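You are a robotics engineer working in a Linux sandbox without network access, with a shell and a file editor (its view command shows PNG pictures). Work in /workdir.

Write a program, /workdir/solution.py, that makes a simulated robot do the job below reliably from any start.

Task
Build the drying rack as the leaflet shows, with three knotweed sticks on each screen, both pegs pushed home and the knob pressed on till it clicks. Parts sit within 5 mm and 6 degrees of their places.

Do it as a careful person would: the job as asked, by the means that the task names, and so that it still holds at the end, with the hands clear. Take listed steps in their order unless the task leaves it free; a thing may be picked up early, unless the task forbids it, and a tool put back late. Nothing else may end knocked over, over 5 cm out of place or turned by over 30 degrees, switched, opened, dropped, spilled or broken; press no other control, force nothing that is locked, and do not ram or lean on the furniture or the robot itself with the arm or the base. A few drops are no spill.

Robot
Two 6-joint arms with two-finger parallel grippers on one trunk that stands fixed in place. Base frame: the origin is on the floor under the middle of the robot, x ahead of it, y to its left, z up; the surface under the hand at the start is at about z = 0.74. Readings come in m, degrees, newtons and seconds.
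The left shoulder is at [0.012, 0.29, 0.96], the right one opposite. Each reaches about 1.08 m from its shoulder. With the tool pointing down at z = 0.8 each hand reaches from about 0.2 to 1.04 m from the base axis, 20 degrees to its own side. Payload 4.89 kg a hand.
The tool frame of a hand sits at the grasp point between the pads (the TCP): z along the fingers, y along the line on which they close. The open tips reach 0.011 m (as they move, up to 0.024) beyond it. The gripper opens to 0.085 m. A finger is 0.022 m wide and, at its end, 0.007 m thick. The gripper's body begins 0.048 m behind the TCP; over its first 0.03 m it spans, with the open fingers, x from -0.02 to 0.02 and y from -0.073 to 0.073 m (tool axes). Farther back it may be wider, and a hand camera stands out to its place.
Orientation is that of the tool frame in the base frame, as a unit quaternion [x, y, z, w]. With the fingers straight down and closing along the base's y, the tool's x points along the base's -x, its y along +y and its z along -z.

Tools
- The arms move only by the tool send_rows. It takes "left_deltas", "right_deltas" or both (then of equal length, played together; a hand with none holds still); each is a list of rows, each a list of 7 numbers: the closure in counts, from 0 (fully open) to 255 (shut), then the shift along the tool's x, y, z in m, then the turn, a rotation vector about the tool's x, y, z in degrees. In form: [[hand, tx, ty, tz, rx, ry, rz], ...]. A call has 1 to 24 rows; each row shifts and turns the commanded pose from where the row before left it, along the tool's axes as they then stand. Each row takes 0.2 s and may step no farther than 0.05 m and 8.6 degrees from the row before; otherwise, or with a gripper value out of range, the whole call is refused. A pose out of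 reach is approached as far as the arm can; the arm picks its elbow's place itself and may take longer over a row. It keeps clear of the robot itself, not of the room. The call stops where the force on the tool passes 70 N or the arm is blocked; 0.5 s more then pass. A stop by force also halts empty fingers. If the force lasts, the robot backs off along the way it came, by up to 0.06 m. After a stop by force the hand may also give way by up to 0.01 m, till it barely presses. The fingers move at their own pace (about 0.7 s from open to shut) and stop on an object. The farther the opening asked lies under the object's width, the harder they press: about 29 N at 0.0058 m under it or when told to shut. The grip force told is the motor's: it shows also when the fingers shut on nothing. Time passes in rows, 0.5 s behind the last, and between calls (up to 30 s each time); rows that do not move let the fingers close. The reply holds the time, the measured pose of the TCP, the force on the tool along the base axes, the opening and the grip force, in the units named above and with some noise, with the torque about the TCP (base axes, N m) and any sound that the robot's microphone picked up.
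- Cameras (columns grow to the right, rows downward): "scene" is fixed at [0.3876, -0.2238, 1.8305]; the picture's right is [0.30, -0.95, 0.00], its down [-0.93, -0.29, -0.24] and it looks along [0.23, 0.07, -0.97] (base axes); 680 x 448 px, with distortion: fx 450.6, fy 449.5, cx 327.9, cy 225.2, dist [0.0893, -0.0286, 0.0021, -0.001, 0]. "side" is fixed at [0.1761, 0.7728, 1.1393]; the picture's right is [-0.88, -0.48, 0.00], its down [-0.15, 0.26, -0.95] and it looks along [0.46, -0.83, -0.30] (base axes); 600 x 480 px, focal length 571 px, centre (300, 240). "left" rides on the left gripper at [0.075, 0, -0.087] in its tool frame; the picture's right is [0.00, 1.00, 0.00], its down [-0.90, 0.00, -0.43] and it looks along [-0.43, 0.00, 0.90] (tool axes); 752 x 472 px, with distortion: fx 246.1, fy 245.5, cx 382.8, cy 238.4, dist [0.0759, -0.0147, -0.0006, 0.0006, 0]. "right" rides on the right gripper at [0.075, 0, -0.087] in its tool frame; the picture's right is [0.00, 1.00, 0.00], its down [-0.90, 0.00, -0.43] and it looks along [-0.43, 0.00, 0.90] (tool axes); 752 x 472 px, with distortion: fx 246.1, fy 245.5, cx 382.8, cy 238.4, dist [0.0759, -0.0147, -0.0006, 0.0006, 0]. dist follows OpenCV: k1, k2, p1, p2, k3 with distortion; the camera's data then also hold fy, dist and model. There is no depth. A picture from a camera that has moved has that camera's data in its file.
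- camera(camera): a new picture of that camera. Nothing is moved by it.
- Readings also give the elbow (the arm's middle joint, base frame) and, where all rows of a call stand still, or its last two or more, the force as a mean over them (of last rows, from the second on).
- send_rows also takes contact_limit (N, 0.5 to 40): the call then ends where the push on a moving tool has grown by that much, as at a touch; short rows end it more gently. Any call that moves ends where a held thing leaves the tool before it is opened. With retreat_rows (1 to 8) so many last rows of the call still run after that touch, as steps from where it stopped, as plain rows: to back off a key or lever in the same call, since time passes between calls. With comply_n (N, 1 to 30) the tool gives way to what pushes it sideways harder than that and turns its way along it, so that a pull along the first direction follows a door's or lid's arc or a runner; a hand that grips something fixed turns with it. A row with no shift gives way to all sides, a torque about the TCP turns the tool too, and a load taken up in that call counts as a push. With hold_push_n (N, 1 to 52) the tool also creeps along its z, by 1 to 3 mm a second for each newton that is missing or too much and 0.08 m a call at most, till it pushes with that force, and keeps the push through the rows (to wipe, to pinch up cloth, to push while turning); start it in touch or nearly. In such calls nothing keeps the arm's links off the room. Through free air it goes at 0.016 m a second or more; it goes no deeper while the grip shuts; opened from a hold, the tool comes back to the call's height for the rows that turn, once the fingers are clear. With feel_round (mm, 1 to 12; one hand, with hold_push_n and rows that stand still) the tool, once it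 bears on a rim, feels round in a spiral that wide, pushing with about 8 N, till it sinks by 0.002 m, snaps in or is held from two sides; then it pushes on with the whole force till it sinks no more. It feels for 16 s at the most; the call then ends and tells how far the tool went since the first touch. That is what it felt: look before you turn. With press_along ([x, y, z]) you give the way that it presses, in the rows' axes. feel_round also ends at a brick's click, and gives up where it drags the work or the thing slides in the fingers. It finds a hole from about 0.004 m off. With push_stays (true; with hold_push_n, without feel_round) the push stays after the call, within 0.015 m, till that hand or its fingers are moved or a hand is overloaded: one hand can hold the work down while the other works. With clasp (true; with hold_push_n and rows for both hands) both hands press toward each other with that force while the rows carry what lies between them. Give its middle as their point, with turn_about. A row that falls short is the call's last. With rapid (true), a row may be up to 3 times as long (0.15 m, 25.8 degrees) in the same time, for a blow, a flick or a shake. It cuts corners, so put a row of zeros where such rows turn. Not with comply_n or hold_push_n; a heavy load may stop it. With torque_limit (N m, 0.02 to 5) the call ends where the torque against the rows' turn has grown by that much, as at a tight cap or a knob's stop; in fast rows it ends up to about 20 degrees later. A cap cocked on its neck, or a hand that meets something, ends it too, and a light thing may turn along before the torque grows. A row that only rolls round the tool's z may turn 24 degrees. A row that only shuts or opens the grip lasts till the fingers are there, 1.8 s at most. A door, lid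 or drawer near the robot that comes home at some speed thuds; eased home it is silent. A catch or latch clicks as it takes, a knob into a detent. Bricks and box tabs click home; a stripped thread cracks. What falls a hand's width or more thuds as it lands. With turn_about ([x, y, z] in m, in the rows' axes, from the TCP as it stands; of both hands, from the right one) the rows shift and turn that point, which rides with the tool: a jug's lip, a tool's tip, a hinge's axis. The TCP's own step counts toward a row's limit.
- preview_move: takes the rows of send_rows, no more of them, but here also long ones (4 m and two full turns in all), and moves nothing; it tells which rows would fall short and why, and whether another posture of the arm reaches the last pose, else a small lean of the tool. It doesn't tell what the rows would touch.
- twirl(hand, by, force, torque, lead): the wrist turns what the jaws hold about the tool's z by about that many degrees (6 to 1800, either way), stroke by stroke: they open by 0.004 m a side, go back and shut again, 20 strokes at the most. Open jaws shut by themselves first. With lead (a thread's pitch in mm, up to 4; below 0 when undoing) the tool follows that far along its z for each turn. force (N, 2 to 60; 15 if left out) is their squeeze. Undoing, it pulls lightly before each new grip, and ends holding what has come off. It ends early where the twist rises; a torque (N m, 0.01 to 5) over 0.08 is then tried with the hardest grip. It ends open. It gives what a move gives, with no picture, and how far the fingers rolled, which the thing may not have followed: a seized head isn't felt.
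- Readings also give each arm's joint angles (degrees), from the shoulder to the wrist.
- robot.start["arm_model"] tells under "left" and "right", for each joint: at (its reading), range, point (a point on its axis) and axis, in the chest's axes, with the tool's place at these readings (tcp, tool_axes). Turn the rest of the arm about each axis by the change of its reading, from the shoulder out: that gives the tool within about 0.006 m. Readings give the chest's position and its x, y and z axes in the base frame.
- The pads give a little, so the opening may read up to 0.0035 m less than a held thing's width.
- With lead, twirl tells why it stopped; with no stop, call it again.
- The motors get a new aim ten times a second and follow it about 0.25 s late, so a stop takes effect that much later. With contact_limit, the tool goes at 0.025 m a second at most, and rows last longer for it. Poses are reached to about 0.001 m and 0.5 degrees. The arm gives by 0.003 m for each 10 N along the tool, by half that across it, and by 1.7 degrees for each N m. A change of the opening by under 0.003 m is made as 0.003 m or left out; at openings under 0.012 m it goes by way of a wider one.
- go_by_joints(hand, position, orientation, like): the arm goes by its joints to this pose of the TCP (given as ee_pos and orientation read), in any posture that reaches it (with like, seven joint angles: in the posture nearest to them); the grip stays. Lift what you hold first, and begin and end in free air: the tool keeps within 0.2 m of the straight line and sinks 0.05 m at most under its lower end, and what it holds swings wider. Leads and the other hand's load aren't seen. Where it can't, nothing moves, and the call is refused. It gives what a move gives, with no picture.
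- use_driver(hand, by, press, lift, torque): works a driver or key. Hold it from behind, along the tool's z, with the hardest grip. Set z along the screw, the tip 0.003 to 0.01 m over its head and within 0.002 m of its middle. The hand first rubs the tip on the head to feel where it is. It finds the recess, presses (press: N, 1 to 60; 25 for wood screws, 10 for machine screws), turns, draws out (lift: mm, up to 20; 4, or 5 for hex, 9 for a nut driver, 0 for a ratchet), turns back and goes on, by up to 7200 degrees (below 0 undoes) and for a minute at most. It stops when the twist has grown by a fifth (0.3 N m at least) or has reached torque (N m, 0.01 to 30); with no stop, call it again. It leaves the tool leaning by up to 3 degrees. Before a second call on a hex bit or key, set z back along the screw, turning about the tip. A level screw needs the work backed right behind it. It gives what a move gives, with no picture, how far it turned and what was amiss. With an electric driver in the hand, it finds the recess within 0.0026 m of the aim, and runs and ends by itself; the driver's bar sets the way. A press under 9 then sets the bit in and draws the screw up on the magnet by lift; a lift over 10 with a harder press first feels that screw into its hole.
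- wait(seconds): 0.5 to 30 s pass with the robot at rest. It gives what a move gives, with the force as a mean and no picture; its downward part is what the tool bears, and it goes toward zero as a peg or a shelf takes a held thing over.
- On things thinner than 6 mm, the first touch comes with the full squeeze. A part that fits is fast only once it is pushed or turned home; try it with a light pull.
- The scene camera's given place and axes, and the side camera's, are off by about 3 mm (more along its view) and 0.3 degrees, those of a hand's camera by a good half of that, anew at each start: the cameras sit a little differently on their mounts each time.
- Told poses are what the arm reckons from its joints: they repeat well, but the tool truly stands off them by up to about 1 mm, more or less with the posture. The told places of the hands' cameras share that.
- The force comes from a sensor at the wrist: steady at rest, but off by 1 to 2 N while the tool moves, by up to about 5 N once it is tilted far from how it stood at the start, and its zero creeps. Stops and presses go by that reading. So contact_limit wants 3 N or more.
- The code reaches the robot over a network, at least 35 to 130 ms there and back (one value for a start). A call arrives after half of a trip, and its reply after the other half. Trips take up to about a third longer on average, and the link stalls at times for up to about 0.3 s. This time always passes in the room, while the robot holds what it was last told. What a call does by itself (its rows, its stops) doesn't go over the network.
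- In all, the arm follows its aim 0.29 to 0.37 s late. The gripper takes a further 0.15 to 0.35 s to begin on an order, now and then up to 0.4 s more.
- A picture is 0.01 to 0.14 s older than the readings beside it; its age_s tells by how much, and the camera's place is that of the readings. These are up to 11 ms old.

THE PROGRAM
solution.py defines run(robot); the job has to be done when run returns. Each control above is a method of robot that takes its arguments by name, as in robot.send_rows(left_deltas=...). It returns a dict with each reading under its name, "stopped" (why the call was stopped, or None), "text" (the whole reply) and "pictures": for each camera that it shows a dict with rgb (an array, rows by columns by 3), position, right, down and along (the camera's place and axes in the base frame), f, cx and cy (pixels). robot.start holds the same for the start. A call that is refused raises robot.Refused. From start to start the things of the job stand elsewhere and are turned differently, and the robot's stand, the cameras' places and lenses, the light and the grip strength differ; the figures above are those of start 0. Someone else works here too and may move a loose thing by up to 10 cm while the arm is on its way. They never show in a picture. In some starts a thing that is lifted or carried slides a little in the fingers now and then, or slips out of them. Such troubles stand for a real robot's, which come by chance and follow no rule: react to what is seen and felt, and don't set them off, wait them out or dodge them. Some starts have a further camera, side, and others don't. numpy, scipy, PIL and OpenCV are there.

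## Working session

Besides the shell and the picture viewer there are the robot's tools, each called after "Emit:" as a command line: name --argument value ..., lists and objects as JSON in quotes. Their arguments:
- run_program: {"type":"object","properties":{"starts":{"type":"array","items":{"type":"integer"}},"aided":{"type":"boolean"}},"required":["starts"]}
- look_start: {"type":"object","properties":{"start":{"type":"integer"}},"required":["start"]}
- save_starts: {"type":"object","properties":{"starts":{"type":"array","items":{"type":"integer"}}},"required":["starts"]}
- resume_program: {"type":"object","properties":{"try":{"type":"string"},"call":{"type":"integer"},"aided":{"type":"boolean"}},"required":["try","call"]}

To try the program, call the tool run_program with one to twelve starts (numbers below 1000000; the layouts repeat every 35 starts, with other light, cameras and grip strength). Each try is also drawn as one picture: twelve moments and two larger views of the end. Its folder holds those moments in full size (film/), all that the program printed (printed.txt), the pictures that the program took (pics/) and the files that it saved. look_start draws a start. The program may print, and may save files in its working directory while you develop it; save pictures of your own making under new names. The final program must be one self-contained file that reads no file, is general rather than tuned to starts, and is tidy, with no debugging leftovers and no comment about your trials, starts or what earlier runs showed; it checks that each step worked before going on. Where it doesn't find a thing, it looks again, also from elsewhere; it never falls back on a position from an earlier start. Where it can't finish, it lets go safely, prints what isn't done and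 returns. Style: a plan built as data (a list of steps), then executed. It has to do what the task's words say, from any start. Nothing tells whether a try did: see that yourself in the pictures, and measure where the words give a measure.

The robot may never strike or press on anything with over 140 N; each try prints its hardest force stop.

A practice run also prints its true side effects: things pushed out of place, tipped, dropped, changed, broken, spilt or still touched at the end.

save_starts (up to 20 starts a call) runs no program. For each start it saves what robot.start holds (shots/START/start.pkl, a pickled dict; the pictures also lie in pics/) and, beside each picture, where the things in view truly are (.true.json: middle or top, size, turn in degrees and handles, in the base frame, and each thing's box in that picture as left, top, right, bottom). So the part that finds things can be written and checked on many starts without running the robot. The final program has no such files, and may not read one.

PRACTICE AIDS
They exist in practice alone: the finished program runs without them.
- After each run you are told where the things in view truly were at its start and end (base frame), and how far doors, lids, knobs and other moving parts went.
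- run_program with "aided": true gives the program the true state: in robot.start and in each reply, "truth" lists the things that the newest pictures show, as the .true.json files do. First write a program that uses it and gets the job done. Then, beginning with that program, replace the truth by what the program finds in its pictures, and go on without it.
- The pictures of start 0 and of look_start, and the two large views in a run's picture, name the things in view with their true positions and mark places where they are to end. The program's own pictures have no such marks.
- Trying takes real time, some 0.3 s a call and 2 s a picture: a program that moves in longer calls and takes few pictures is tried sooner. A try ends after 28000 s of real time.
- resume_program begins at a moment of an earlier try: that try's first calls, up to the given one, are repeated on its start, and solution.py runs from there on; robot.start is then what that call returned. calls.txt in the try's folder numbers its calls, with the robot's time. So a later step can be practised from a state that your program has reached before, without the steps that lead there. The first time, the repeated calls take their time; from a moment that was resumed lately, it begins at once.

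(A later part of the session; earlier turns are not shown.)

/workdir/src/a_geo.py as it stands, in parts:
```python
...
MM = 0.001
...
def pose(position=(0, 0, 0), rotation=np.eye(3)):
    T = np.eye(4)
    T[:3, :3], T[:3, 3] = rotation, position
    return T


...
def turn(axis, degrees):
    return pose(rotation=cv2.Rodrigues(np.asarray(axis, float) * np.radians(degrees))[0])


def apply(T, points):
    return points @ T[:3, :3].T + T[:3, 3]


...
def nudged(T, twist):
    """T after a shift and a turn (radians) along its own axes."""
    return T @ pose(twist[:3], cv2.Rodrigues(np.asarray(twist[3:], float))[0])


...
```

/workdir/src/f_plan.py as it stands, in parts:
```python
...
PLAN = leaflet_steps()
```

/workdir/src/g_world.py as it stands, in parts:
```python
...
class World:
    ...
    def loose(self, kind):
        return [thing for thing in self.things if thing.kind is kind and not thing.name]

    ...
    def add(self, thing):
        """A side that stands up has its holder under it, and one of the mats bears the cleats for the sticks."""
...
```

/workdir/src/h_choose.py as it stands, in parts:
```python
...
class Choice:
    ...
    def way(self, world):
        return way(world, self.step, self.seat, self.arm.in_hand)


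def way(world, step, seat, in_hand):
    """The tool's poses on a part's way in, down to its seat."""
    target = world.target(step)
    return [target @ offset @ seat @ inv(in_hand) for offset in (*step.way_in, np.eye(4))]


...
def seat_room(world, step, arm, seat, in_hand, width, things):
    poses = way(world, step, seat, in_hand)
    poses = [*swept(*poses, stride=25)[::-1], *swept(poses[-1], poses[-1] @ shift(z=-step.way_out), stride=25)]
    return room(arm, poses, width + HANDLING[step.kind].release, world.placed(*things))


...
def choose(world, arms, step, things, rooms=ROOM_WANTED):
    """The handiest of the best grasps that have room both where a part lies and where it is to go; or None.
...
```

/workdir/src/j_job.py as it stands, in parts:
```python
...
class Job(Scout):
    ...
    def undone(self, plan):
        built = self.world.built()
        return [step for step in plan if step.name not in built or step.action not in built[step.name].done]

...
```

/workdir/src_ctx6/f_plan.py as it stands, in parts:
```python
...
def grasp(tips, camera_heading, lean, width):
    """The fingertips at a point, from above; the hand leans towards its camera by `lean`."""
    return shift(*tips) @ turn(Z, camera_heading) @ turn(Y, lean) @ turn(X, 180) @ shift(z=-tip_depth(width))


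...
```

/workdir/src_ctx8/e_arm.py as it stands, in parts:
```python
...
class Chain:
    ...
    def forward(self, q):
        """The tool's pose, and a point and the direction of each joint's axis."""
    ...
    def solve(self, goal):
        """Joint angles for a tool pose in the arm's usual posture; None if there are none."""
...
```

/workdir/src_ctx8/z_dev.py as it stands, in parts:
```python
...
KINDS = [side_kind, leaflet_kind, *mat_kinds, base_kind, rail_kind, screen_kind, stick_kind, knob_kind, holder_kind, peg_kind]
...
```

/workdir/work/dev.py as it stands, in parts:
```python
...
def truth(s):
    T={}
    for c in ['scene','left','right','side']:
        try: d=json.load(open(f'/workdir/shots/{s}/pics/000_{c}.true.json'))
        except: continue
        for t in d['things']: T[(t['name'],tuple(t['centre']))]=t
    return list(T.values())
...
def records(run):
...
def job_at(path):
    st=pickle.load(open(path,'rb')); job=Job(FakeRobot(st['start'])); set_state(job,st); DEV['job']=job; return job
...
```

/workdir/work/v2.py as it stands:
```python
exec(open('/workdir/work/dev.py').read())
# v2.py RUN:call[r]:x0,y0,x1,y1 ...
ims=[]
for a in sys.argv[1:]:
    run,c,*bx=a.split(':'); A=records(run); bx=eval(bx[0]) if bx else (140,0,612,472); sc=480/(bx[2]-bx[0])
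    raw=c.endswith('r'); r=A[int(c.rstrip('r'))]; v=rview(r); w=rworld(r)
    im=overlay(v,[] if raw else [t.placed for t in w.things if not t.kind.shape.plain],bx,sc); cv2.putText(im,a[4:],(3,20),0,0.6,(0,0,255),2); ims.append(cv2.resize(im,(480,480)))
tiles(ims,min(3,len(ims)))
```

```bash
cd /workdir && grep -E "^\[(26|30|34|39|45|47)\]" runs/030_start306/log.txt | grep -E "side|near|settled" | cut -c1-170; python work/v2.py 030_start306:30r 030_start306:30 030_start306:34 030_start306:20r 030_start306:20 030_start306:56r
```

```text
[26] found side e0.61 c0.78 n272 at [416.1, -599.7, 774.8] h-90.2
[26] found side e0.30 c0.64 n857 at [550.5, -600.1, 774.1] h89.9
[26] STEP fit the first side cpu 35 real 131
[30] refit side e0.43 c0.75 n172 at [550.0, -600.0, 774.4] h89.7 d[-0.4, 0.1, 0.4] r[-0.1, 0.3, -0.2]
[30] refit side e0.43 c0.75 n172 at [549.6, -600.0, 774.4] h89.7 d[-0.8, 0.1, 0.3] r[-0.1, 0.4, -0.2]
[30] refit side e0.48 c0.73 n234 at [550.4, -584.9, 774.7] h-90.4 d[-0.1, 15.2, 0.6] r[0.0, -7.0, 179.5]
[30] settled e0.00 c0.00 n0 at [550.4, -584.9, 774.7] h-90.4 d[0.0, 0.0, 0.0] r[0.0, -0.0, 0.0]
[34] refit side e0.38 c0.72 n409 at [550.7, -584.5, 774.1] h-90.7 d[0.3, 0.4, -0.6] r[0.2, -0.0, -0.3]
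[34] refit side e0.41 c0.83 n408 at [568.3, -584.6, 779.1] h-90.1 d[17.9, 0.4, 4.4] r[0.6, -3.2, 0.0]
[34] refit side e0.39 c0.76 n383 at [549.2, -599.8, 776.4] h89.5 d[-1.1, -14.8, 1.7] r[-0.8, -6.8, 179.7]
[34] settled e0.00 c0.00 n0 at [568.3, -584.6, 779.1] h-90.1 d[0.0, 0.0, 0.0] r[0.0, -0.0, 0.0]
[39] refit side e0.29 c0.51 n133 at [567.5, -584.4, 828.2] h-90.1 d[-1.3, 1.0, -0.5] r[0.3, 0.9, 0.1]
[39] refit side e0.29 c0.49 n133 at [567.4, -584.3, 826.9] h-90.1 d[-1.4, 1.0, -1.8] r[0.3, 1.1, 0.1]
[39] refit side e0.32 c0.50 n127 at [560.0, -584.7, 831.1] h-90.1 d[-8.7, 0.7, 2.4] r[0.3, 5.4, 0.5]
[45] refit side e0.28 c0.60 n133 at [596.8, -144.3, 826.7] h-93.7 d[-0.9, -0.1, -0.0] r[-0.0, 0.3, -0.1]
[45] refit side e0.28 c0.61 n133 at [596.6, -144.2, 826.3] h-93.6 d[-1.1, 0.0, -0.4] r[0.0, 0.5, -0.1]
[45] refit side e0.27 c0.60 n133 at [596.7, -144.6, 828.7] h-93.6 d[-1.0, -0.3, 2.0] r[-0.1, 1.0, -0.0]
[47] refit side e0.26 c0.61 n133 at [597.9, -142.2, 802.0] h-93.8 d[-0.2, -0.0, -0.1] r[-0.0, 0.1, -0.1]
[47] refit side e0.37 c0.68 n135 at [606.6, -142.7, 800.8] h-93.7 d[8.5, -0.5, -1.4] r[-0.0, -1.0, -0.1]
[47] refit side e0.37 c0.68 n135 at [606.7, -142.7, 801.5] h-93.7 d[8.6, -0.5, -0.6] r[-0.0, -0.7, -0.1]
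```

View /workdir/work/m.png

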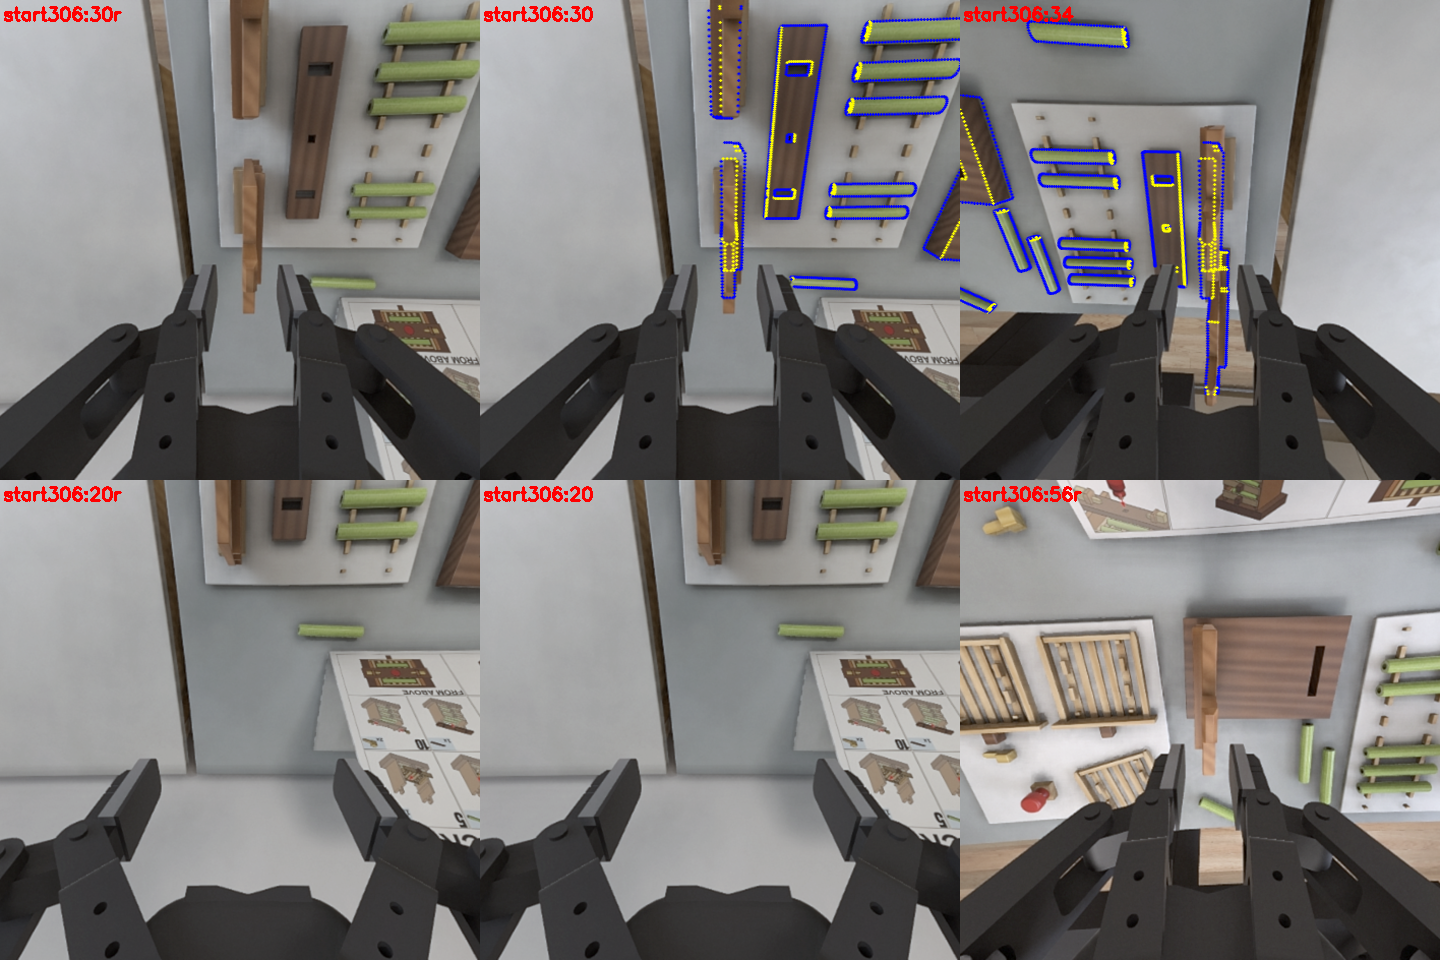

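```bash
cd /workdir && grep -n "found" runs/030_start310/log.txt | head -30 | cut -c1-120; n=$(grep -n "STEP fit the rail" runs/030_start310/log.txt | head -1 | cut -d: -f1); sed -n "$((n)),$((n+50))p" runs/030_start310/log.txt | cut -c1-185 | grep -v "pic "
```

```text
20:[26] found side e0.52 c0.83 n782 at [585.9, -439.1, 774.5] h-89.9
21:[26] found side e0.49 c0.85 n942 at [735.7, -440.1, 773.8] h89.9
22:[26] found base e0.49 c0.85 n852 at [734.7, -59.8, 771.9] h89.9
23:[26] found leaflet e0.78 c0.76 n273 at [896.7, -93.3, 743.6] h-2.1
24:[26] found mat e0.65 c0.60 n434 at [663.6, 224.3, 744.5] h-0.9
25:[26] found mat e0.52 c0.72 n482 at [662.2, -336.5, 744.5] h-0.1
26:[26] found rail e0.67 c0.86 n1270 at [658.4, -364.2, 748.8] h-0.1
27:[26] found screen e0.45 c0.73 n2756 at [746.1, 300.6, 748.9] h-90.8
28:[26] found screen e0.45 c0.71 n3012 at [543.4, 127.1, 749.3] h133.3
29:[26] found screen e0.47 c0.68 n3318 at [746.5, 148.1, 749.1] h-90.4
30:[26] found stick e0.59 c0.86 n364 at [838.5, -148.8, 747.7] h88.8
31:[26] found stick e0.60 c0.81 n313 at [553.9, -150.0, 752.0] h115.1
32:[26] found stick e0.54 c0.84 n333 at [784.7, -255.1, 756.7] h89.8
33:[26] found stick e0.57 c0.79 n314 at [863.1, -334.0, 747.8] h86.0
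34:[26] found stick e0.53 c0.84 n334 at [864.0, 17.8, 747.7] h86.3
35:[26] found stick e0.52 c0.82 n303 at [660.1, -253.9, 756.9] h88.7
36:[26] found stick e0.54 c0.78 n299 at [629.6, -254.0, 756.6] h90.6
37:[26] found stick e0.55 c0.76 n266 at [565.2, -254.1, 757.0] h89.8
38:[26] found stick e0.52 c0.78 n302 at [598.1, -254.1, 756.3] h90.3
39:[26] found knob e0.72 c0.86 n301 at [576.4, 269.5, 760.9] h-0.2
40:[26] found peg e0.54 c0.75 n456 at [623.0, 291.3, 752.9] h106.0
41:[26] found peg e0.48 c0.79 n476 at [559.7, 358.6, 753.0] h171.1
[305] STEP fit the rail cpu 100 real 1039
[305] choice right wanted 1.4 rank 0 0 0 spin 1 opening 60 seat 0
[306]   mv r 1  t 511.5 [769.3, -73.7, 953.3] err [-0.1, -0.0, 0.2] 0.0 F [0.2, 0.0, -0.8] w 60.3 M [0.01, 0.01, -0.01] 
[308]   mv r 22  t 516.9 [658.6, -364.5, 822.7] err [0.2, 0.1, -0.7] 0.44 F [-0.9, 0.1, -0.5] w 60.3 M [-0.03, -0.15, -0.01] 
[309] refit rail e0.74 c0.94 n346 at [660.0, -365.0, 748.4] h-0.0 d[1.6, -0.8, -0.4] r[-0.0, 0.2, 0.0]
[309] refit rail e0.74 c0.94 n346 at [660.0, -365.0, 748.4] h-0.0 d[1.6, -0.8, -0.4] r[-0.0, 0.2, 0.0]
[309] refit rail e0.74 c0.94 n346 at [660.0, -365.0, 748.4] h180.0 d[1.6, -0.9, -0.4] r[-0.2, 0.8, -180.0]
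[309] settled e0.00 c0.00 n0 at [660.0, -365.0, 748.7] h-0.1 d[-0.0, -0.0, 0.2] r[-0.3, 0.1, -0.0]
[310]   mv r 1  t 518.2 [659.9, -364.5, 798.1] err [-0.3, 0.6, -0.2] 0.33 F [-0.3, 0.2, 0.0] w 60.3 M [-0.04, -0.04, 0.0] 
[311]   mv r 1 {'contact_limit': 6} t 520.0 [659.9, -364.8, 779.7] err [-0.2, 0.3, 6.4] 0.43 F [0.2, 0.7, 0.7] w 60.3 M [-0.05, 0.05, -0.01] STOP stopped in row 1 (right hand): the forc
[311] SETBACK fit the rail the fingers met something on their way
[312]   mv r 2  t 521.2 [660.4, -365.0, 829.9] err [0.3, -0.3, 0.2] 0.26 F [0.2, 0.5, -0.5] w 60.3 M [-0.07, 0.02, 0.0] 
[312] STEP fit the rail cpu 101 real 1055
[312] choice right wanted 1.4 rank 0 0 0 spin 1 opening 52 seat 0
[313]   mv r 1  t 522.6 [660.4, -365.0, 829.9] err [0.2, -0.2, 0.1] 0.17 F [0.0, 0.4, -0.5] w 52.4 M [-0.06, -0.01, -0.01] 
[315]   mv r 1  t 523.6 [660.3, -365.0, 823.2] err [0.0, 0.1, -0.1] 0.19 F [-0.1, -0.5, 0.1] w 52.4 M [0.05, -0.01, 0.0] 
[316] refit rail e0.04 c-0.08 n334 at [659.8, -362.8, 748.5] h-1.0 d[-0.2, 2.3, -0.2] r[0.0, 0.1, -1.0]
[316] refit rail e0.05 c0.47 n350 at [659.8, -383.7, 749.4] h7.9 d[-0.2, -18.6, 0.7] r[-0.4, -0.7, 8.0]
[316] refit rail e0.04 c-0.08 n334 at [662.3, -362.6, 749.0] h179.1 d[2.3, 2.4, 0.3] r[-0.4, -0.1, 179.2]
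[316] near ['e0.69 c0.97 n269 at [601.1, -396.5, 748.5] h-0.9']
[316] settled e0.00 c0.00 n0 at [601.1, -396.5, 748.5] h-0.9 d[-0.0, 0.0, 0.0] r[-0.0, -0.0, -0.0]
[316] SETBACK fit the rail the fingers have no room at the rail
[316] STEP fit the rail cpu 102 real 1060
[318]   mv r 20  t 530.0 [700.7, -396.7, 826.5] err [-0.3, -0.2, 0.2] 0.33 F [3.2, -2.3, -3.2] w 52.4 M [0.03, 0.61, -0.25] 
[319] refit rail e0.67 c0.80 n354 at [600.3, -396.6, 748.2] h-0.9 d[-0.7, -0.1, -0.4] r[-0.7, -0.6, 0.0]
[319] refit rail e0.67 c0.80 n354 at [600.3, -396.6, 748.2] h-0.9 d[-0.7, -0.1, -0.4] r[-0.9, -0.6, 0.0]
[319] refit rail e0.67 c0.80 n354 at [600.3, -396.6, 748.1] h179.1 d[-0.7, -0.1, -0.4] r[0.3, -0.9, -180.0]
[319] settled e0.00 c0.00 n0 at [600.7, -396.5, 748.8] h-0.9 d[0.3, 0.1, 0.6] r[0.6, -0.1, -0.0]
[319] relay rail None
[319] SETBACK fit the rail no rail can be taken and set in
[319] STEP fit the rail cpu 104 real 1071
[321]   mv r 21  t 536.4 [359.8, -700.0, 1099.1] err [-0.2, 0.0, -0.9] 0.26 F [-0.9, -0.4, -1.7] w 52.4 M [0.05, -0.12, 0.0] 
[323]   mv l 15  t 540.3 [509.4, 399.3, 1109.7] err [-0.6, -0.7, -0.3] 0.38 F [-0.7, 0.2, -0.2] w 25.2 M [-0.03, -0.1, 0.0] 
[324]   mv l 1  t 542.1 [509.4, 399.5, 1109.7] err [-0.4, -0.3, -0.2] 0.24 F [-0.7, 0.4, -0.4] w 85.3 M [-0.05, -0.09, 0.0] 
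[327]   mv l 9  t 544.8 [809.5, 399.8, 1110.4] err [-0.5, -0.2, 0.4] 0.15 F [-0.5, -0.4, 0.2] w 85.3 M [0.05, -0.08, 0.01] 
[330]   mv l 8  t 547.4 [769.1, 109.9, 1110.4] err [-0.9, -0.1, 0.4] 0.15 F [-0.3, 0.6, -0.1] w 85.3 M [-0.09, -0.03, 0.02] 
[333]   mv l 24  t 553.1 [360.1, 619.9, 1099.1] err [0.1, -0.1, -0.9] 0.49 F [-0.5, 0.5, -0.1] w 85.3 M [-0.06, -0.07, 0.01] 
[335]   mv r 10  t 556.0 [490.1, -519.4, 1109.6] err [0.1, 0.6, -0.4] 0.25 F [0.1, -0.3, -1.2] w 52.4 M [0.03, 0.02, 0.01] 
[336]   mv r 1  t 557.6 [490.0, -519.6, 1109.5] err [-0.0, 0.2, -0.4] 0.14 F [-0.1, -0.1, -1.0] w 85.3 M [-0.02, -0.01, 0.0] 
[339]   mv r 9  t 560.5 [810.0, -500.1, 1109.2] err [0.0, -0.1, -0.8] 0.16 F [0.3, -0.8, -1.1] w 85.3 M [0.1, 0.04, -0.01] 
[342]   mv r 9  t 563.2 [830.0, -180.2, 1109.0] err [-0.0, -0.2, -1.0] 0.15 F [-0.5, -0.4, -1.1] w 85.3 M [0.06, -0.09, -0.02] 
[345]   mv r 10  t 566.1 [510.0, -99.8, 1110.4] err [-0.0, 0.2, 0.4] 0.28 F [0.4, 0.3, -0.9] w 85.3 M [-0.04, 0.07, -0.01] 
```

```bash
cd /workdir && cat src/c_vis.py
```

```text
# ---------------------------------------------------------------------------
# Pictures, and fitting a shape's edges to them
# ---------------------------------------------------------------------------

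SWELL_PX = 0.4


def saturation(rgb):
    return (rgb.max(-1) - rgb.min(-1)) / (rgb.max(-1) + 20)


def brightness(rgb):
    return np.log(rgb.mean(-1) + 40)


def darkness(rgb):
    return -brightness(rgb)


@dataclass(frozen=True)
class Tint:
    """A colour as log(red / green) and log(green / blue), with the range of its brightness."""
    warm: float
    yellow: float
    level: tuple = (30, 300)
    slack: float = 0.09

    def __call__(self, rgb):
        r, g, b = np.moveaxis(np.log(rgb + 4), -1, 0)
        size = np.hypot(self.warm, self.yellow)
        along = ((r - g) * self.warm + (g - b) * self.yellow) / size ** 2
        across = ((r - g) * self.yellow - (g - b) * self.warm) / size
        top = rgb.max(-1)
        lit = np.clip(np.minimum(top / self.level[0], self.level[1] / (top + 1)), 0, 1) ** 3
        return lit * np.clip((along - 0.25) / 0.45, 0, 1) * np.exp(-0.5 * (across / self.slack) ** 4)


class View:
    """One picture with its camera. `blockers` are the (shape, pose) pairs of the robot in it."""

    def __init__(self, picture):
        axes = np.array([picture["right"], picture["down"], picture["along"]]).T
        self.T = pose(picture["position"], Rotation.from_matrix(axes).as_matrix())
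        self.focal = np.array([picture["f"], picture.get("fy", picture["f"])], float)
        self.centre = np.array([picture["cx"], picture["cy"]], float) - 0.5
        self.lens = np.array(picture.get("dist", np.zeros(5)), float)
        self.blockers = []
        rgb = np.asarray(picture["rgb"], np.float32)[..., :3]
        self.size = np.array(rgb.shape[1::-1])
        coarse = cv2.resize(rgb, None, fx=0.2, fy=0.2, interpolation=cv2.INTER_AREA).reshape(-1, 3)
        greys = coarse[(coarse.min(1) > 0.72 * coarse.max(1)) & (coarse.max(1) > 70) & (coarse.max(1) < 250)]
        white = np.median(greys if len(greys) > 50 else coarse, axis=0)
        self.rgb = rgb * (150 / np.maximum(white, 1)).astype(np.float32)

    @property
    def eye(self):
        return self.T[:3, 3]

    def project(self, points):
        """Pixels of the points; those behind the camera or far aside land outside the picture."""
        q = (points - self.eye) @ self.T[:3, :3]
        depth = np.maximum(q[..., 2], 1e-6)
        x, y = np.clip(q[..., 0] / depth, -4, 4), np.clip(q[..., 1] / depth, -4, 4)
        r = np.minimum(x * x + y * y, 3.2)
        k1, k2, p1, p2, k3 = self.lens
        scale = 1 + r * (k1 + r * (k2 + r * k3))
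        bent = np.stack([x * scale + 2 * p1 * x * y + p2 * (r + 2 * x * x),
                         y * scale + 2 * p2 * x * y + p1 * (r + 2 * y * y)], -1)
        return bent * self.focal + self.centre

    def lift(self, pixels):
        """Points one metre deep on the sight lines through the pixels."""
        flat = cv2.undistortPoints(((pixels - self.centre) / self.focal).reshape(-1, 1, 2), np.eye(3), self.lens)
        return apply(self.T, np.c_[flat.reshape(-1, 2), np.ones(len(pixels))])

    def shows(self, pixels, border=3):
        return ((pixels >= border) & (pixels <= self.size - 1 - border)).all(-1)

    def sample(self, pixels, image=None):
        pixels = pixels.astype(np.float32)
        return cv2.remap(self.rgb if image is None else image, pixels[..., 0], pixels[..., 1],
                         cv2.INTER_LINEAR, borderMode=cv2.BORDER_REPLICATE)

    def reach(self, points, placed):
        """Share of the way to each point at which the sight line first meets a placed shape."""
        return first_hits(self.eye, points - self.eye, placed)

    def nearness(self, placed):
        """An image of one over the depth of the robot and the placed shapes."""
        small = self.size // 6
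        pixels = (np.stack(np.meshgrid(*map(np.arange, small)), -1) + 0.5) * self.size / small
        depths = self.reach(self.lift(pixels.reshape(-1, 2)), [*self.blockers, *placed])
        return cv2.resize((1 / depths).reshape(small[::-1]).astype(np.float32), tuple(self.size))

    def patches(self, shape, T, others):
        """The colours where the placed shape should show, and those of the free ground around it."""
        pixels = self.project(apply(T, shape.skeleton))
        pixels = pixels[self.shows(pixels)]
        if len(pixels) < 8:
            return np.zeros((0, 3)), np.zeros((0, 3))
        rim = 0.012 * self.focal[0] / np.linalg.norm(apply(T, shape.middle) - self.eye)
        grid = np.stack(np.meshgrid(*np.linspace(pixels.min(0) - rim, pixels.max(0) + rim, 40).T), -1).reshape(-1, 2)
        grid = grid[self.shows(grid)]
        far, colours = self.lift(grid), self.sample(grid[None])[0]
        own = self.reach(far, [(shape, T)])
        rest = self.reach(far, [*((s, U) for s, U in others if not s.plain), *self.blockers])
        return colours[own < rest], colours[np.isinf(own) & np.isinf(rest)]


class Outline:
    """The edges of a placed shape that one view can show, with the picture's response across them."""

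    STEP = 0.5

    def __init__(self, shape, T, view, others, reach_px, cue):
        self.view = view
        sight = unit(apply(inv(T), view.eye) - shape.points)
        facing = np.einsum("nij,nj->ni", shape.faces, sight)
        rim = (facing.max(1) > 0) & (facing.min(1) <= 0)
        keep = rim | (shape.creased & (facing.min(1) > 0.12))
        keep &= np.abs((sight * shape.tangents).sum(1)) < 0.96
        keep &= view.shows(view.project(apply(T, shape.points)), 5)
        keep = np.flatnonzero(keep)
        keep = keep[view.reach(apply(T, shape.points[keep]), [(shape, T)]) > 0.997]
        self.thinning = 1 + len(keep) // 500
        keep = keep[::self.thinning]
        outward = unit(np.cross(sight[keep], shape.tangents[keep]))
        outward *= np.sign((outward * shape.faces[keep].sum(1)).sum(1))[:, None]
        points, outward = apply(T, shape.points[keep]), outward @ T[:3, :3].T
        pixel = np.linalg.norm(points - view.eye, axis=1, keepdims=True) / view.focal[0]
        others = [*((s, U) for s, U in others if not s.plain), *view.blockers]
        beside = [view.reach(points + k * pixel * outward, others) for k in (2.5, -1.5)]
        seen = np.minimum(*beside) > 1 - 2 / view.focal[0]
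        own = view.reach(points + 2.5 * pixel * outward, [(shape, T)])
        self.rim = rim[keep][seen]
        self.bare = self.rim & (np.isinf(own) & np.isinf(beside[0]))[seen]
        self.local, points, outward = shape.points[keep][seen], points[seen], outward[seen]
        self.pixels = view.project(points)
        along = unit(view.project(points + 1e-4 * shape.tangents[keep][seen] @ T[:3, :3].T) - self.pixels)
        self.normals = along[:, ::-1] * [1, -1]
        self.normals *= np.sign(((view.project(points + 1e-4 * outward) - self.pixels) * self.normals).sum(1))[:, None]
        self.offsets = np.arange(-np.ceil(reach_px), np.ceil(reach_px) + 0.1, self.STEP)
        if len(points):
            self.slope, self.response = self._respond(along, cue)

    def _respond(self, along, cue):
        """Edges against the bare background count only where the cue falls from inside to outside."""
        padded = np.arange(-4, len(self.offsets) + 4) * self.STEP + self.offsets[0]
        line = self.pixels[:, None] + padded[None, :, None] * self.normals[:, None]
        colour = np.mean([self.view.sample(line + k * along[:, None]) for k in (-1.2, 0, 1.2)], axis=0)
        inner, outer = colour[:, :-8], colour[:, 8:]
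        slope = np.linalg.norm(colour[:, 6:-2] - colour[:, 2:-6], axis=2)
        level = 0.5 * (inner.mean(2) + outer.mean(2)) + 40
        gate = np.where(self.bare[:, None], np.clip(0.1 + (cue(inner) - cue(outer)) / 0.15, 0.1, 1.0), 0.6)
        return slope, gate * np.tanh(slope / level / 0.3)

    def moved(self, T):
        """How far each edge point has gone across its edge at pose T, in pixels."""
        return ((self.view.project(apply(T, self.local)) - self.pixels) * self.normals).sum(1)

    def jacobian(self, frame, inside):
        """The same for small twists of a frame that carries the shape at `inside`."""
        here = self.moved(frame @ inside)
        return np.stack([(self.moved(nudged(frame, 1e-5 * axis) @ inside) - here) / 1e-5 for axis in np.eye(6)], 1)

    def matches(self, expected, width):
        """The offset and strength of the likeliest picture edge near each expected offset."""
        s = self.slope
        peak = np.zeros(s.shape, bool)
        peak[:, 1:-1] = (s[:, 1:-1] >= s[:, :-2]) & (s[:, 1:-1] > s[:, 2:])
        nearness = np.exp(-0.5 * ((self.offsets - expected[:, None]) / width) ** 2)
        best = np.clip(np.argmax(self.response * peak * nearness, 1), 1, s.shape[1] - 2)
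        row = np.arange(len(s))
        a, b, c = s[row, best - 1], s[row, best], s[row, best + 1]
        refined = np.clip(0.5 * (a - c) / np.minimum(a - 2 * b + c, -1e-6), -0.5, 0.5)
        return self.offsets[best] + refined * self.STEP, self.response[row, best] * peak[row, best]


@dataclass
class Fit:
    """A fitted pose. `edges` is the mean strength of the picture's edges at the `count` points of its outline."""
    T: np.ndarray
    edges: float = 0.0
    count: int = 0
    colour: float = 0.0

    @property
    def merit(self):
        return self.edges * self.colour

    @property
    def believed(self):
        return self.edges > 0.27 and self.merit > 0.17

    @property
    def clear(self):
        return self.merit > 0.33

    @property
    def evidence(self):
        """Unlike the merit, this grows with each further edge that the pose explains."""
        return self.count * (self.edges - 0.2) * max(self.colour, 0.01)


def fit(members, views, others, doubt, frame=None, cue=saturation):
    """Moves (shape, pose) pairs as one body onto the edges in the views; gives the first one's pose.

    `doubt` is how far they may be off, in millimetres and degrees along the axes of `frame`.
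    Without a frame these are the robot's axes, through the first shape's middle.
    Blur makes bright things look thicker and dark ones thinner, so that swell is fitted as well.
    """
    sigma = np.array(doubt, float) * np.repeat([MM, np.radians(1)], 3)
    first = pose(apply(members[0][1], members[0][0].middle)) if frame is None else frame
    carried = [(shape, inv(first) @ T) for shape, T in members]

    def outlines(frame, reach_px):
        placed = [(shape, frame @ inside) for shape, inside in carried]
        found = [(Outline(shape, T, view, [*others, *placed[:k], *placed[k + 1:]], reach_px(view), cue), carried[k][1])
                 for k, (shape, T) in enumerate(placed) for view in views]
        return [(outline, inside) for outline, inside in found if len(outline.local)]

    def search_px(view):
        travel = 2.5 * (sigma[:3].max() + sigma[3:].max() * members[0][0].radius)
        return np.clip(travel * view.focal[0] / max(np.linalg.norm(first[:3, 3] - view.eye), 0.08), 4, 60)

    frame, swell = nudged(first, coarse_twist(outlines(first, search_px), first, sigma)), 0.0
    prior = np.append(sigma, SWELL_PX) ** -2
    for widths in ((2.5, 2.0, 1.5), (1.2, 1.0, 0.8, 0.8)):
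        seen = outlines(frame, lambda view: 2.5 * widths[0])
        if sum(len(o.local) for o, _ in seen) < 8:
            return Fit(members[0][1])
        J = np.vstack([np.c_[o.jacobian(frame, inside), o.rim] for o, inside in seen])
        for width in widths:
            now = [o.moved(frame @ inside) + swell * o.rim for o, inside in seen]
            found, strength = np.hstack([o.matches(n, width) for (o, _), n in zip(seen, now)])
            error = found - np.hstack(now)
            weight = strength * np.clip(1 - (error / (2 * width)) ** 2, 0, 1) ** 2
            pull = J.T @ (weight * error) - prior * np.append(twist_between(first, frame), swell)
            step = np.linalg.solve(J.T @ (J * weight[:, None]) + np.diag(prior), pull)
            frame, swell = nudged(frame, step[:6]), swell + step[6]
    shares = np.hstack([np.full(len(o.local), o.thinning) for o, _ in seen])
    edges = np.average(strength * np.exp(-0.5 * (error / 1.2) ** 2), weights=shares)
    return Fit(frame @ carried[0][1], float(edges), int(shares.sum()))


def coarse_twist(outlines, frame, sigma):
    """The best of many twists within the doubt, judged by the edge responses."""
    noise = np.random.default_rng(0).standard_normal((1500, 6)).clip(-2.5, 2.5)
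    noise[0] = 0
    some = slice(None, None, 1 + sum(len(o.local) for o, _ in outlines) // 400)
    tables = [(o.response[some], o.jacobian(frame, inside)[some], o.offsets) for o, inside in outlines]
    best = np.zeros(6)
    for scale, blur in ((1.0, 3.0), (0.4, 2.0), (0.15, 1.0)) if tables else ():
        twists = best + noise * sigma * scale
        score, count = 0, 0
        for response, J, offsets in tables:
            smooth = cv2.GaussianBlur(response, (0, 1), blur)
            column = ((J @ twists.T - offsets[0]) / Outline.STEP + 0.5).clip(0, len(offsets) - 1).astype(int)
            score, count = score + np.take_along_axis(smooth, column, 1).sum(0), count + len(J)
        best = twists[np.argmax(score / count - 0.002 * ((twists / sigma) ** 2).sum(1))]
    return best


def calibrated_mount(views):
    """Where a hand's camera really sits, from views in which that hand is wide open."""
    seen = [copy.copy(view) for view in views]
    for view in seen:
        view.T, view.blockers = CAMERA_MOUNT, []
    pads = fit([(OPEN_PADS, np.eye(4))], seen, [], (1.5, 1.5, 1.5, 0.01, 0.01, 0.01), cue=darkness)
    return inv(pads.T) @ CAMERA_MOUNT
```

```bash
cd /workdir && for r in 305 307; do n=$(grep -n "SETBACK" runs/030_start$r/log.txt | head -1 | cut -d: -f1); echo == $r; sed -n "$((n-22)),$((n+3))p" runs/030_start$r/log.txt | cut -c1-230 | grep -v "pic " ; done; grep -E "choice|SETBACK" runs/030_start305/log.txt | tail -6
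```

```text
== 305
[421] refit second peg e0.48 c0.86 n130 at [662.5, -93.5, 929.8] h-2.6 d[-0.6, -0.0, 0.4] r[-0.3, -0.2, 0.4]
[421] refit second peg e0.48 c0.86 n119 at [662.7, -93.6, 929.8] h-2.0 d[-0.4, -0.1, 0.4] r[-0.8, -1.1, 1.0]
[421] check push home the second peg True [-0.6 -0.1  0.4 -0.3 -0.3  0.4]
[421] STEP fit the knob cpu 112 real 1311
[421] choice left wanted 0.3 rank 3 0 -82 spin 1 opening 34.6 seat 4
[422]   mv l 1  t 700.8 [660.7, -93.7, 1008.8] err [0.1, 0.1, 0.1] 0.0 F [0.1, 0.2, -0.8] w 35.3 M [-0.05, 0.02, 0.02] 
[424]   mv l 24  t 706.4 [649.4, 140.0, 1012.4] err [0.1, 0.1, 1.0] 0.2 F [0.1, -0.4, -1.2] w 35.3 M [0.07, 0.05, 0.01] 
[425]   mv l 13  t 709.7 [623.6, 209.9, 829.2] err [0.2, 0.3, 0.1] 0.31 F [0.5, -0.3, -1.1] w 35.3 M [0.06, 0.11, 0.0] 
[426] refit knob e0.78 c0.90 n128 at [594.7, 228.1, 764.3] h143.3 d[-1.7, -2.7, -0.8] r[0.2, 0.0, 2.7]
[426] refit knob e0.77 c0.89 n129 at [594.8, 228.0, 764.4] h142.0 d[-1.6, -2.8, -0.7] r[0.4, -0.0, 2.8]
[426] refit knob e0.34 c0.82 n169 at [616.2, 210.2, 764.1] h-38.8 d[19.8, -20.6, -1.0] r[0.7, -0.9, 177.5]
[426] settled e0.00 c0.00 n0 at [595.4, 227.6, 765.2] h144.6 d[0.7, -0.5, 1.0] r[-0.2, -0.0, 0.1]
[427]   mv l 1  t 710.9 [619.1, 210.7, 805.1] err [0.7, -0.5, 0.1] 0.07 F [0.2, -0.1, -0.8] w 35.3 M [0.02, 0.07, 0.02] 
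[428]   mv l 1 {'contact_limit': 6} t 712.5 [613.4, 214.7, 780.7] err [-0.1, -0.0, -0.0] 0.05 F [-0.6, 0.6, -0.7] w 35.3 M [-0.06, -0.04, 0.02] 
[429]   mv l 1  t 714.5 [613.4, 214.8, 780.6] err [-0.1, 0.1, -0.1] 0.04 F [-0.3, 0.8, -1.0] w 27.6 M [-0.09, -0.01, 0.03] 
[430]   mv l 2  t 715.6 [613.3, 214.8, 830.5] err [-0.1, -0.0, -0.1] 0.16 F [0.0, 0.3, -1.3] w 27.6 M [-0.03, 0.06, 0.01] 
[431] refit knob e0.77 c0.83 n84 at [595.1, 227.7, 814.7] h145.6 d[-0.0, 0.1, -0.3] r[0.1, 0.2, 0.0]
[431] refit knob e0.77 c0.83 n83 at [595.1, 227.8, 814.7] h145.6 d[-0.1, 0.2, -0.3] r[0.3, 0.4, 0.0]
[431] refit knob e0.77 c0.83 n83 at [595.0, 227.8, 814.7] h145.6 d[-0.1, 0.2, -0.3] r[0.3, 0.4, 0.0]
[431] load [ 0.3  0.1 -0.  -0.   0.2  0. ] 0.77
[431] SETBACK fit the knob the knob sits badly in the fingers
[431] STEP fit the knob cpu 113 real 1334
[433]   mv l 1  t 716.8 [613.2, 214.4, 836.1] err [-0.1, -0.3, 0.1] 0.25 F [0.0, -0.1, -1.3] w 27.6 M [0.04, 0.06, -0.01] 
== 307
[350] refit first side e0.57 c0.80 n109 at [758.2, -39.4, 772.0] h-92.5 d[-0.0, -0.2, -0.0] r[0.2, 0.0, 0.0]
[351]   mv l 1  t 591.3 [758.7, -32.3, 984.2] err [0.1, 0.1, 0.4] 0.25 F [-0.9, 0.2, 0.7] w 74.5 M [0.0, -0.14, 0.01] 
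[352]   mv l 1 {'contact_limit': 6} t 593.0 [758.7, -32.5, 958.9] err [0.1, -0.2, 0.1] 0.25 F [-0.8, -0.9, 1.3] w 74.5 M [0.15, -0.11, 0.0] 
[353]   mv l 1  t 598.7 [758.7, -32.3, 959.0] err [0.1, 0.1, 0.2] 0.21 F [-1.5, 0.2, 1.9] w 25.9 M [0.1, -0.12, 0.02] 
[353] pinched 25.9
[354]   mv l 1  t 600.0 [758.6, -32.3, 959.0] err [-0.0, 0.0, 0.1] 0.08 F [-0.4, -0.3, 0.6] w 50.5 M [0.08, -0.07, 0.0] 
[355]   mv l 2  t 601.1 [758.8, -32.4, 1009.4] err [0.2, 0.1, 0.4] 0.16 F [-0.8, -0.7, 0.1] w 50.5 M [0.13, -0.11, -0.02] 
[356] rack e0.55 c0.00 n736 at [755.6, -105.1, 771.6] h-92.5 d[0.4, 0.3, -0.4] r[0.1, -0.1, 0.1]
[356] refit first side e0.59 c0.78 n109 at [758.4, -39.1, 772.0] h-92.6 d[-0.1, -0.3, 0.0] r[0.3, -0.1, -0.1]
[356] refit first peg e0.49 c0.82 n130 at [757.8, -34.7, 929.9] h-92.4 d[-0.6, 0.4, 0.4] r[0.7, -0.5, 0.1]
[356] refit first peg e0.49 c0.82 n131 at [758.3, -34.6, 930.8] h-92.8 d[-0.2, 0.5, 1.4] r[1.3, -0.6, -0.2]
[356] check push home the first peg True [-0.4 -0.6  0.4  0.5  0.7  0.2]
[356] STEP fit the second peg cpu 120 real 1155
[356] choice right wanted 0.3 rank 0 180 10 spin 0 opening 28 seat 0
[357]   mv r 1  t 602.7 [360.7, -699.7, 1100.4] err [0.6, 0.3, 0.4] 0.15 F [-0.2, -0.2, -0.3] w 28.1 M [0.03, -0.01, -0.01] 
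[359]   mv l 24  t 608.4 [451.9, 607.0, 1125.9] err [-1.5, -0.0, -2.9] 0.38 F [-0.7, -0.2, 0.6] w 50.5 M [0.07, -0.09, 0.02] 
[360]   mv l 4  t 609.9 [360.5, 619.8, 1099.9] err [0.5, -0.2, -0.1] 0.36 F [-0.3, -0.1, 1.1] w 50.5 M [0.05, -0.03, 0.0] 
[362]   mv r 24  t 616.7 [547.4, -595.3, 1165.5] err [-1.2, 0.1, -0.0] 0.25 F [0.0, 0.0, 0.2] w 28.1 M [0.01, -0.01, -0.01] 
[363]   mv r 24  t 622.2 [580.8, 192.4, 954.5] err [-2.8, 0.3, -1.5] 0.41 F [-0.1, 0.4, 0.1] w 28.1 M [-0.03, 0.01, 0.0] 
[364]   mv r 18  t 625.1 [366.0, 380.6, 866.2] err [-203.5, 48.6, 41.6] 0.41 F [-0.1, 0.2, 0.0] w 28.1 M [-0.03, -0.01, 0.0] 
[364]   TEXT right hand out of reach, approached as far as the arm can: row 10 (row 10: the arm would meet the other arm; short by 0.012 m and 0.0 degrees)
[364] SETBACK fit the second peg stopped on the way (out of reach)
[364] STEP fit the second peg cpu 120 real 1178
[366]   mv r 24  t 630.7 [717.3, -179.2, 1032.0] err [-0.5, -0.8, -0.1] 0.23 F [0.0, 0.0, 0.2] w 28.1 M [0.01, 0.03, 0.0] 
[367]   mv r 22  t 635.8 [359.4, -699.5, 1099.8] err [-0.6, 0.5, -0.2] 0.38 F [0.2, 0.3, 0.0] w 28.1 M [-0.02, 0.07, -0.02] 
[388] choice left wanted 1.4 rank 0 180 10 spin 0 opening 28 seat 0
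[421] choice left wanted 0.3 rank 3 0 -82 spin 1 opening 34.6 seat 4
[431] SETBACK fit the knob the knob sits badly in the fingers
[440] choice left wanted 0.3 rank 3 0 -82 spin 1 opening 34.6 seat 4
[452] SETBACK fit the knob the knob sits badly in the fingers
[461] choice left wanted 1.4 rank 3 0 -82 spin 1 opening 43.6 seat 4
```

```bash
cd /workdir && cat > work/x9.py <<'E'
# compare first-survey finds in logs with the layout's truth
exec(open('/workdir/work/dev.py').read())
import re
NAMES={'rack side':'side','drying rack base':'base','top rail':'rail','peeled knotweed stick':'stick','slatted screen':'screen'}
KN={k.name:k for k in KINDS}
names=set()
for d in sorted(glob.glob('/workdir/runs/02[46789]_start*')+glob.glob('/workdir/runs/03*_start*')):
    s=int(d.split('start')[-1])
    if not os.path.exists(d+'/log.txt'): continue
    tr=truth(s%35); F=[]
    for l in open(d+'/log.txt'):
        m=re.match(r'\[(\d+)\] found (.+) e([\d.-]+) c([\d.-]+) n(\d+) at \[(.*)\] h([\d.-]+)',l)
        if m and int(m[1])<30: F.append((m[2],float(m[3]),float(m[4]),np.array(eval(m[6]))/1000,float(m[7])))
    if not F: continue
    for t in tr:
        names.add(t['name']); k=NAMES.get(t['name'])
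        if not k: continue
        c=np.array(t['centre']); cand=[(np.linalg.norm(apply(pose(p)@turn(Z,h),KN[k].shape.middle)[:2]-c[:2]),e,col,h) for n,e,col,p,h in F if n==k]
        if not cand: print(d[-12:],k,'none'); continue
        dist,e,col,h=min(cand); per={'side':360,'screen':360}.get(k,180); dh=(h-t['yaw_deg' if 'yaw_deg' in t else [x for x in t if 'turn' in x or 'yaw' in x][0]]+per/2)%per-per/2
        if dist>0.005 or abs(dh)>6 and k!='stick': print(d[-12:],k,'off %.0f mm %.0f deg e%.2f c%.2f'%(dist*1000,dh,e,col))
print(names)
E
python work/x9.py 2>&1 | tail -50
```

```text
024_start119 side off 7 mm -180 deg e0.44 c0.89
026_start121 screen off 6 mm 0 deg e0.39 c0.60
028_start201 side off 14 mm 0 deg e0.38 c0.65
030_start306 side off 15 mm -0 deg e0.30 c0.64
{'rack side', 'peeled knotweed stick', 'top rail', 'slatted screen', 'drying rack base'}
```

```bash
cd /workdir && cat > work/x10.py <<'E'
exec(open('/workdir/work/dev.py').read())
note=lambda *a:None
A=records('030_start305'); job=job_at('/workdir/runs/030_start305/state_421.pkl'); step=job.undone(PLAN)[0]; arm=job.arms[0]
ch=choose(job.world,job.arms,step,job.world.loose(knob_kind)); print(ch.grasp,ch.spin)
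for d in ([0]*6,[0.3,0.1,0,0,0.2,0],[0.3,0,0,0,0,0],[0,0,0,0,0.2,0]):
    ih=nudged(inv(ch.grasp.hold),np.array(d)*np.repeat([MM,np.radians(1)],3))
    print(d,[round(seat_room(job.world,step,arm,s,ih,27.6,[ch.thing]),1) for s in step.seats])
for T in way(job.world,step,step.seats[4],inv(ch.grasp.hold)):
    q=arm.chain.solve(T); print(np.degrees(q), arm.chain.forward(q)[2][3]@arm.chain.forward(q)[2][5])
print(np.degrees(arm.chain.limits).T)
E
python work/x10.py
```

```text
Grasp(tips=(0, 0, 18), camera=0, lean=-82, width=27.6, depth=6, roll=0.0) 1
[0, 0, 0, 0, 0, 0] [-inf, -inf, -inf, -inf, 1.5, -inf, -inf, -inf, -inf, -inf, -inf, -inf, -inf, -inf]
[0.3, 0.1, 0, 0, 0.2, 0] [-inf, -inf, -inf, -inf, -inf, -inf, -inf, -inf, -inf, -inf, -inf, -inf, -inf, -inf]
[0.3, 0, 0, 0, 0, 0] [-inf, -inf, -inf, -inf, 1.5, -inf, -inf, -inf, -inf, -inf, -inf, -inf, -inf, -inf]
[0, 0, 0, 0, 0.2, 0] [-inf, -inf, -inf, -inf, -inf, -inf, -inf, -inf, -inf, -inf, -inf, -inf, -inf, -inf]
[ 13.676  53.928  84.403 214.684  36.131 168.936] -0.8077338532986217
[ 13.676  55.979  84.039 216.371  36.131 168.936] -0.8077318116077401
[ 13.677  57.551  83.676 217.58   36.131 168.936] -0.8077306902960331
[[-164.  -89.    8.  -60. -164. -169.]
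 [ 164.  106.  158.  267.  164.  169.]]
```

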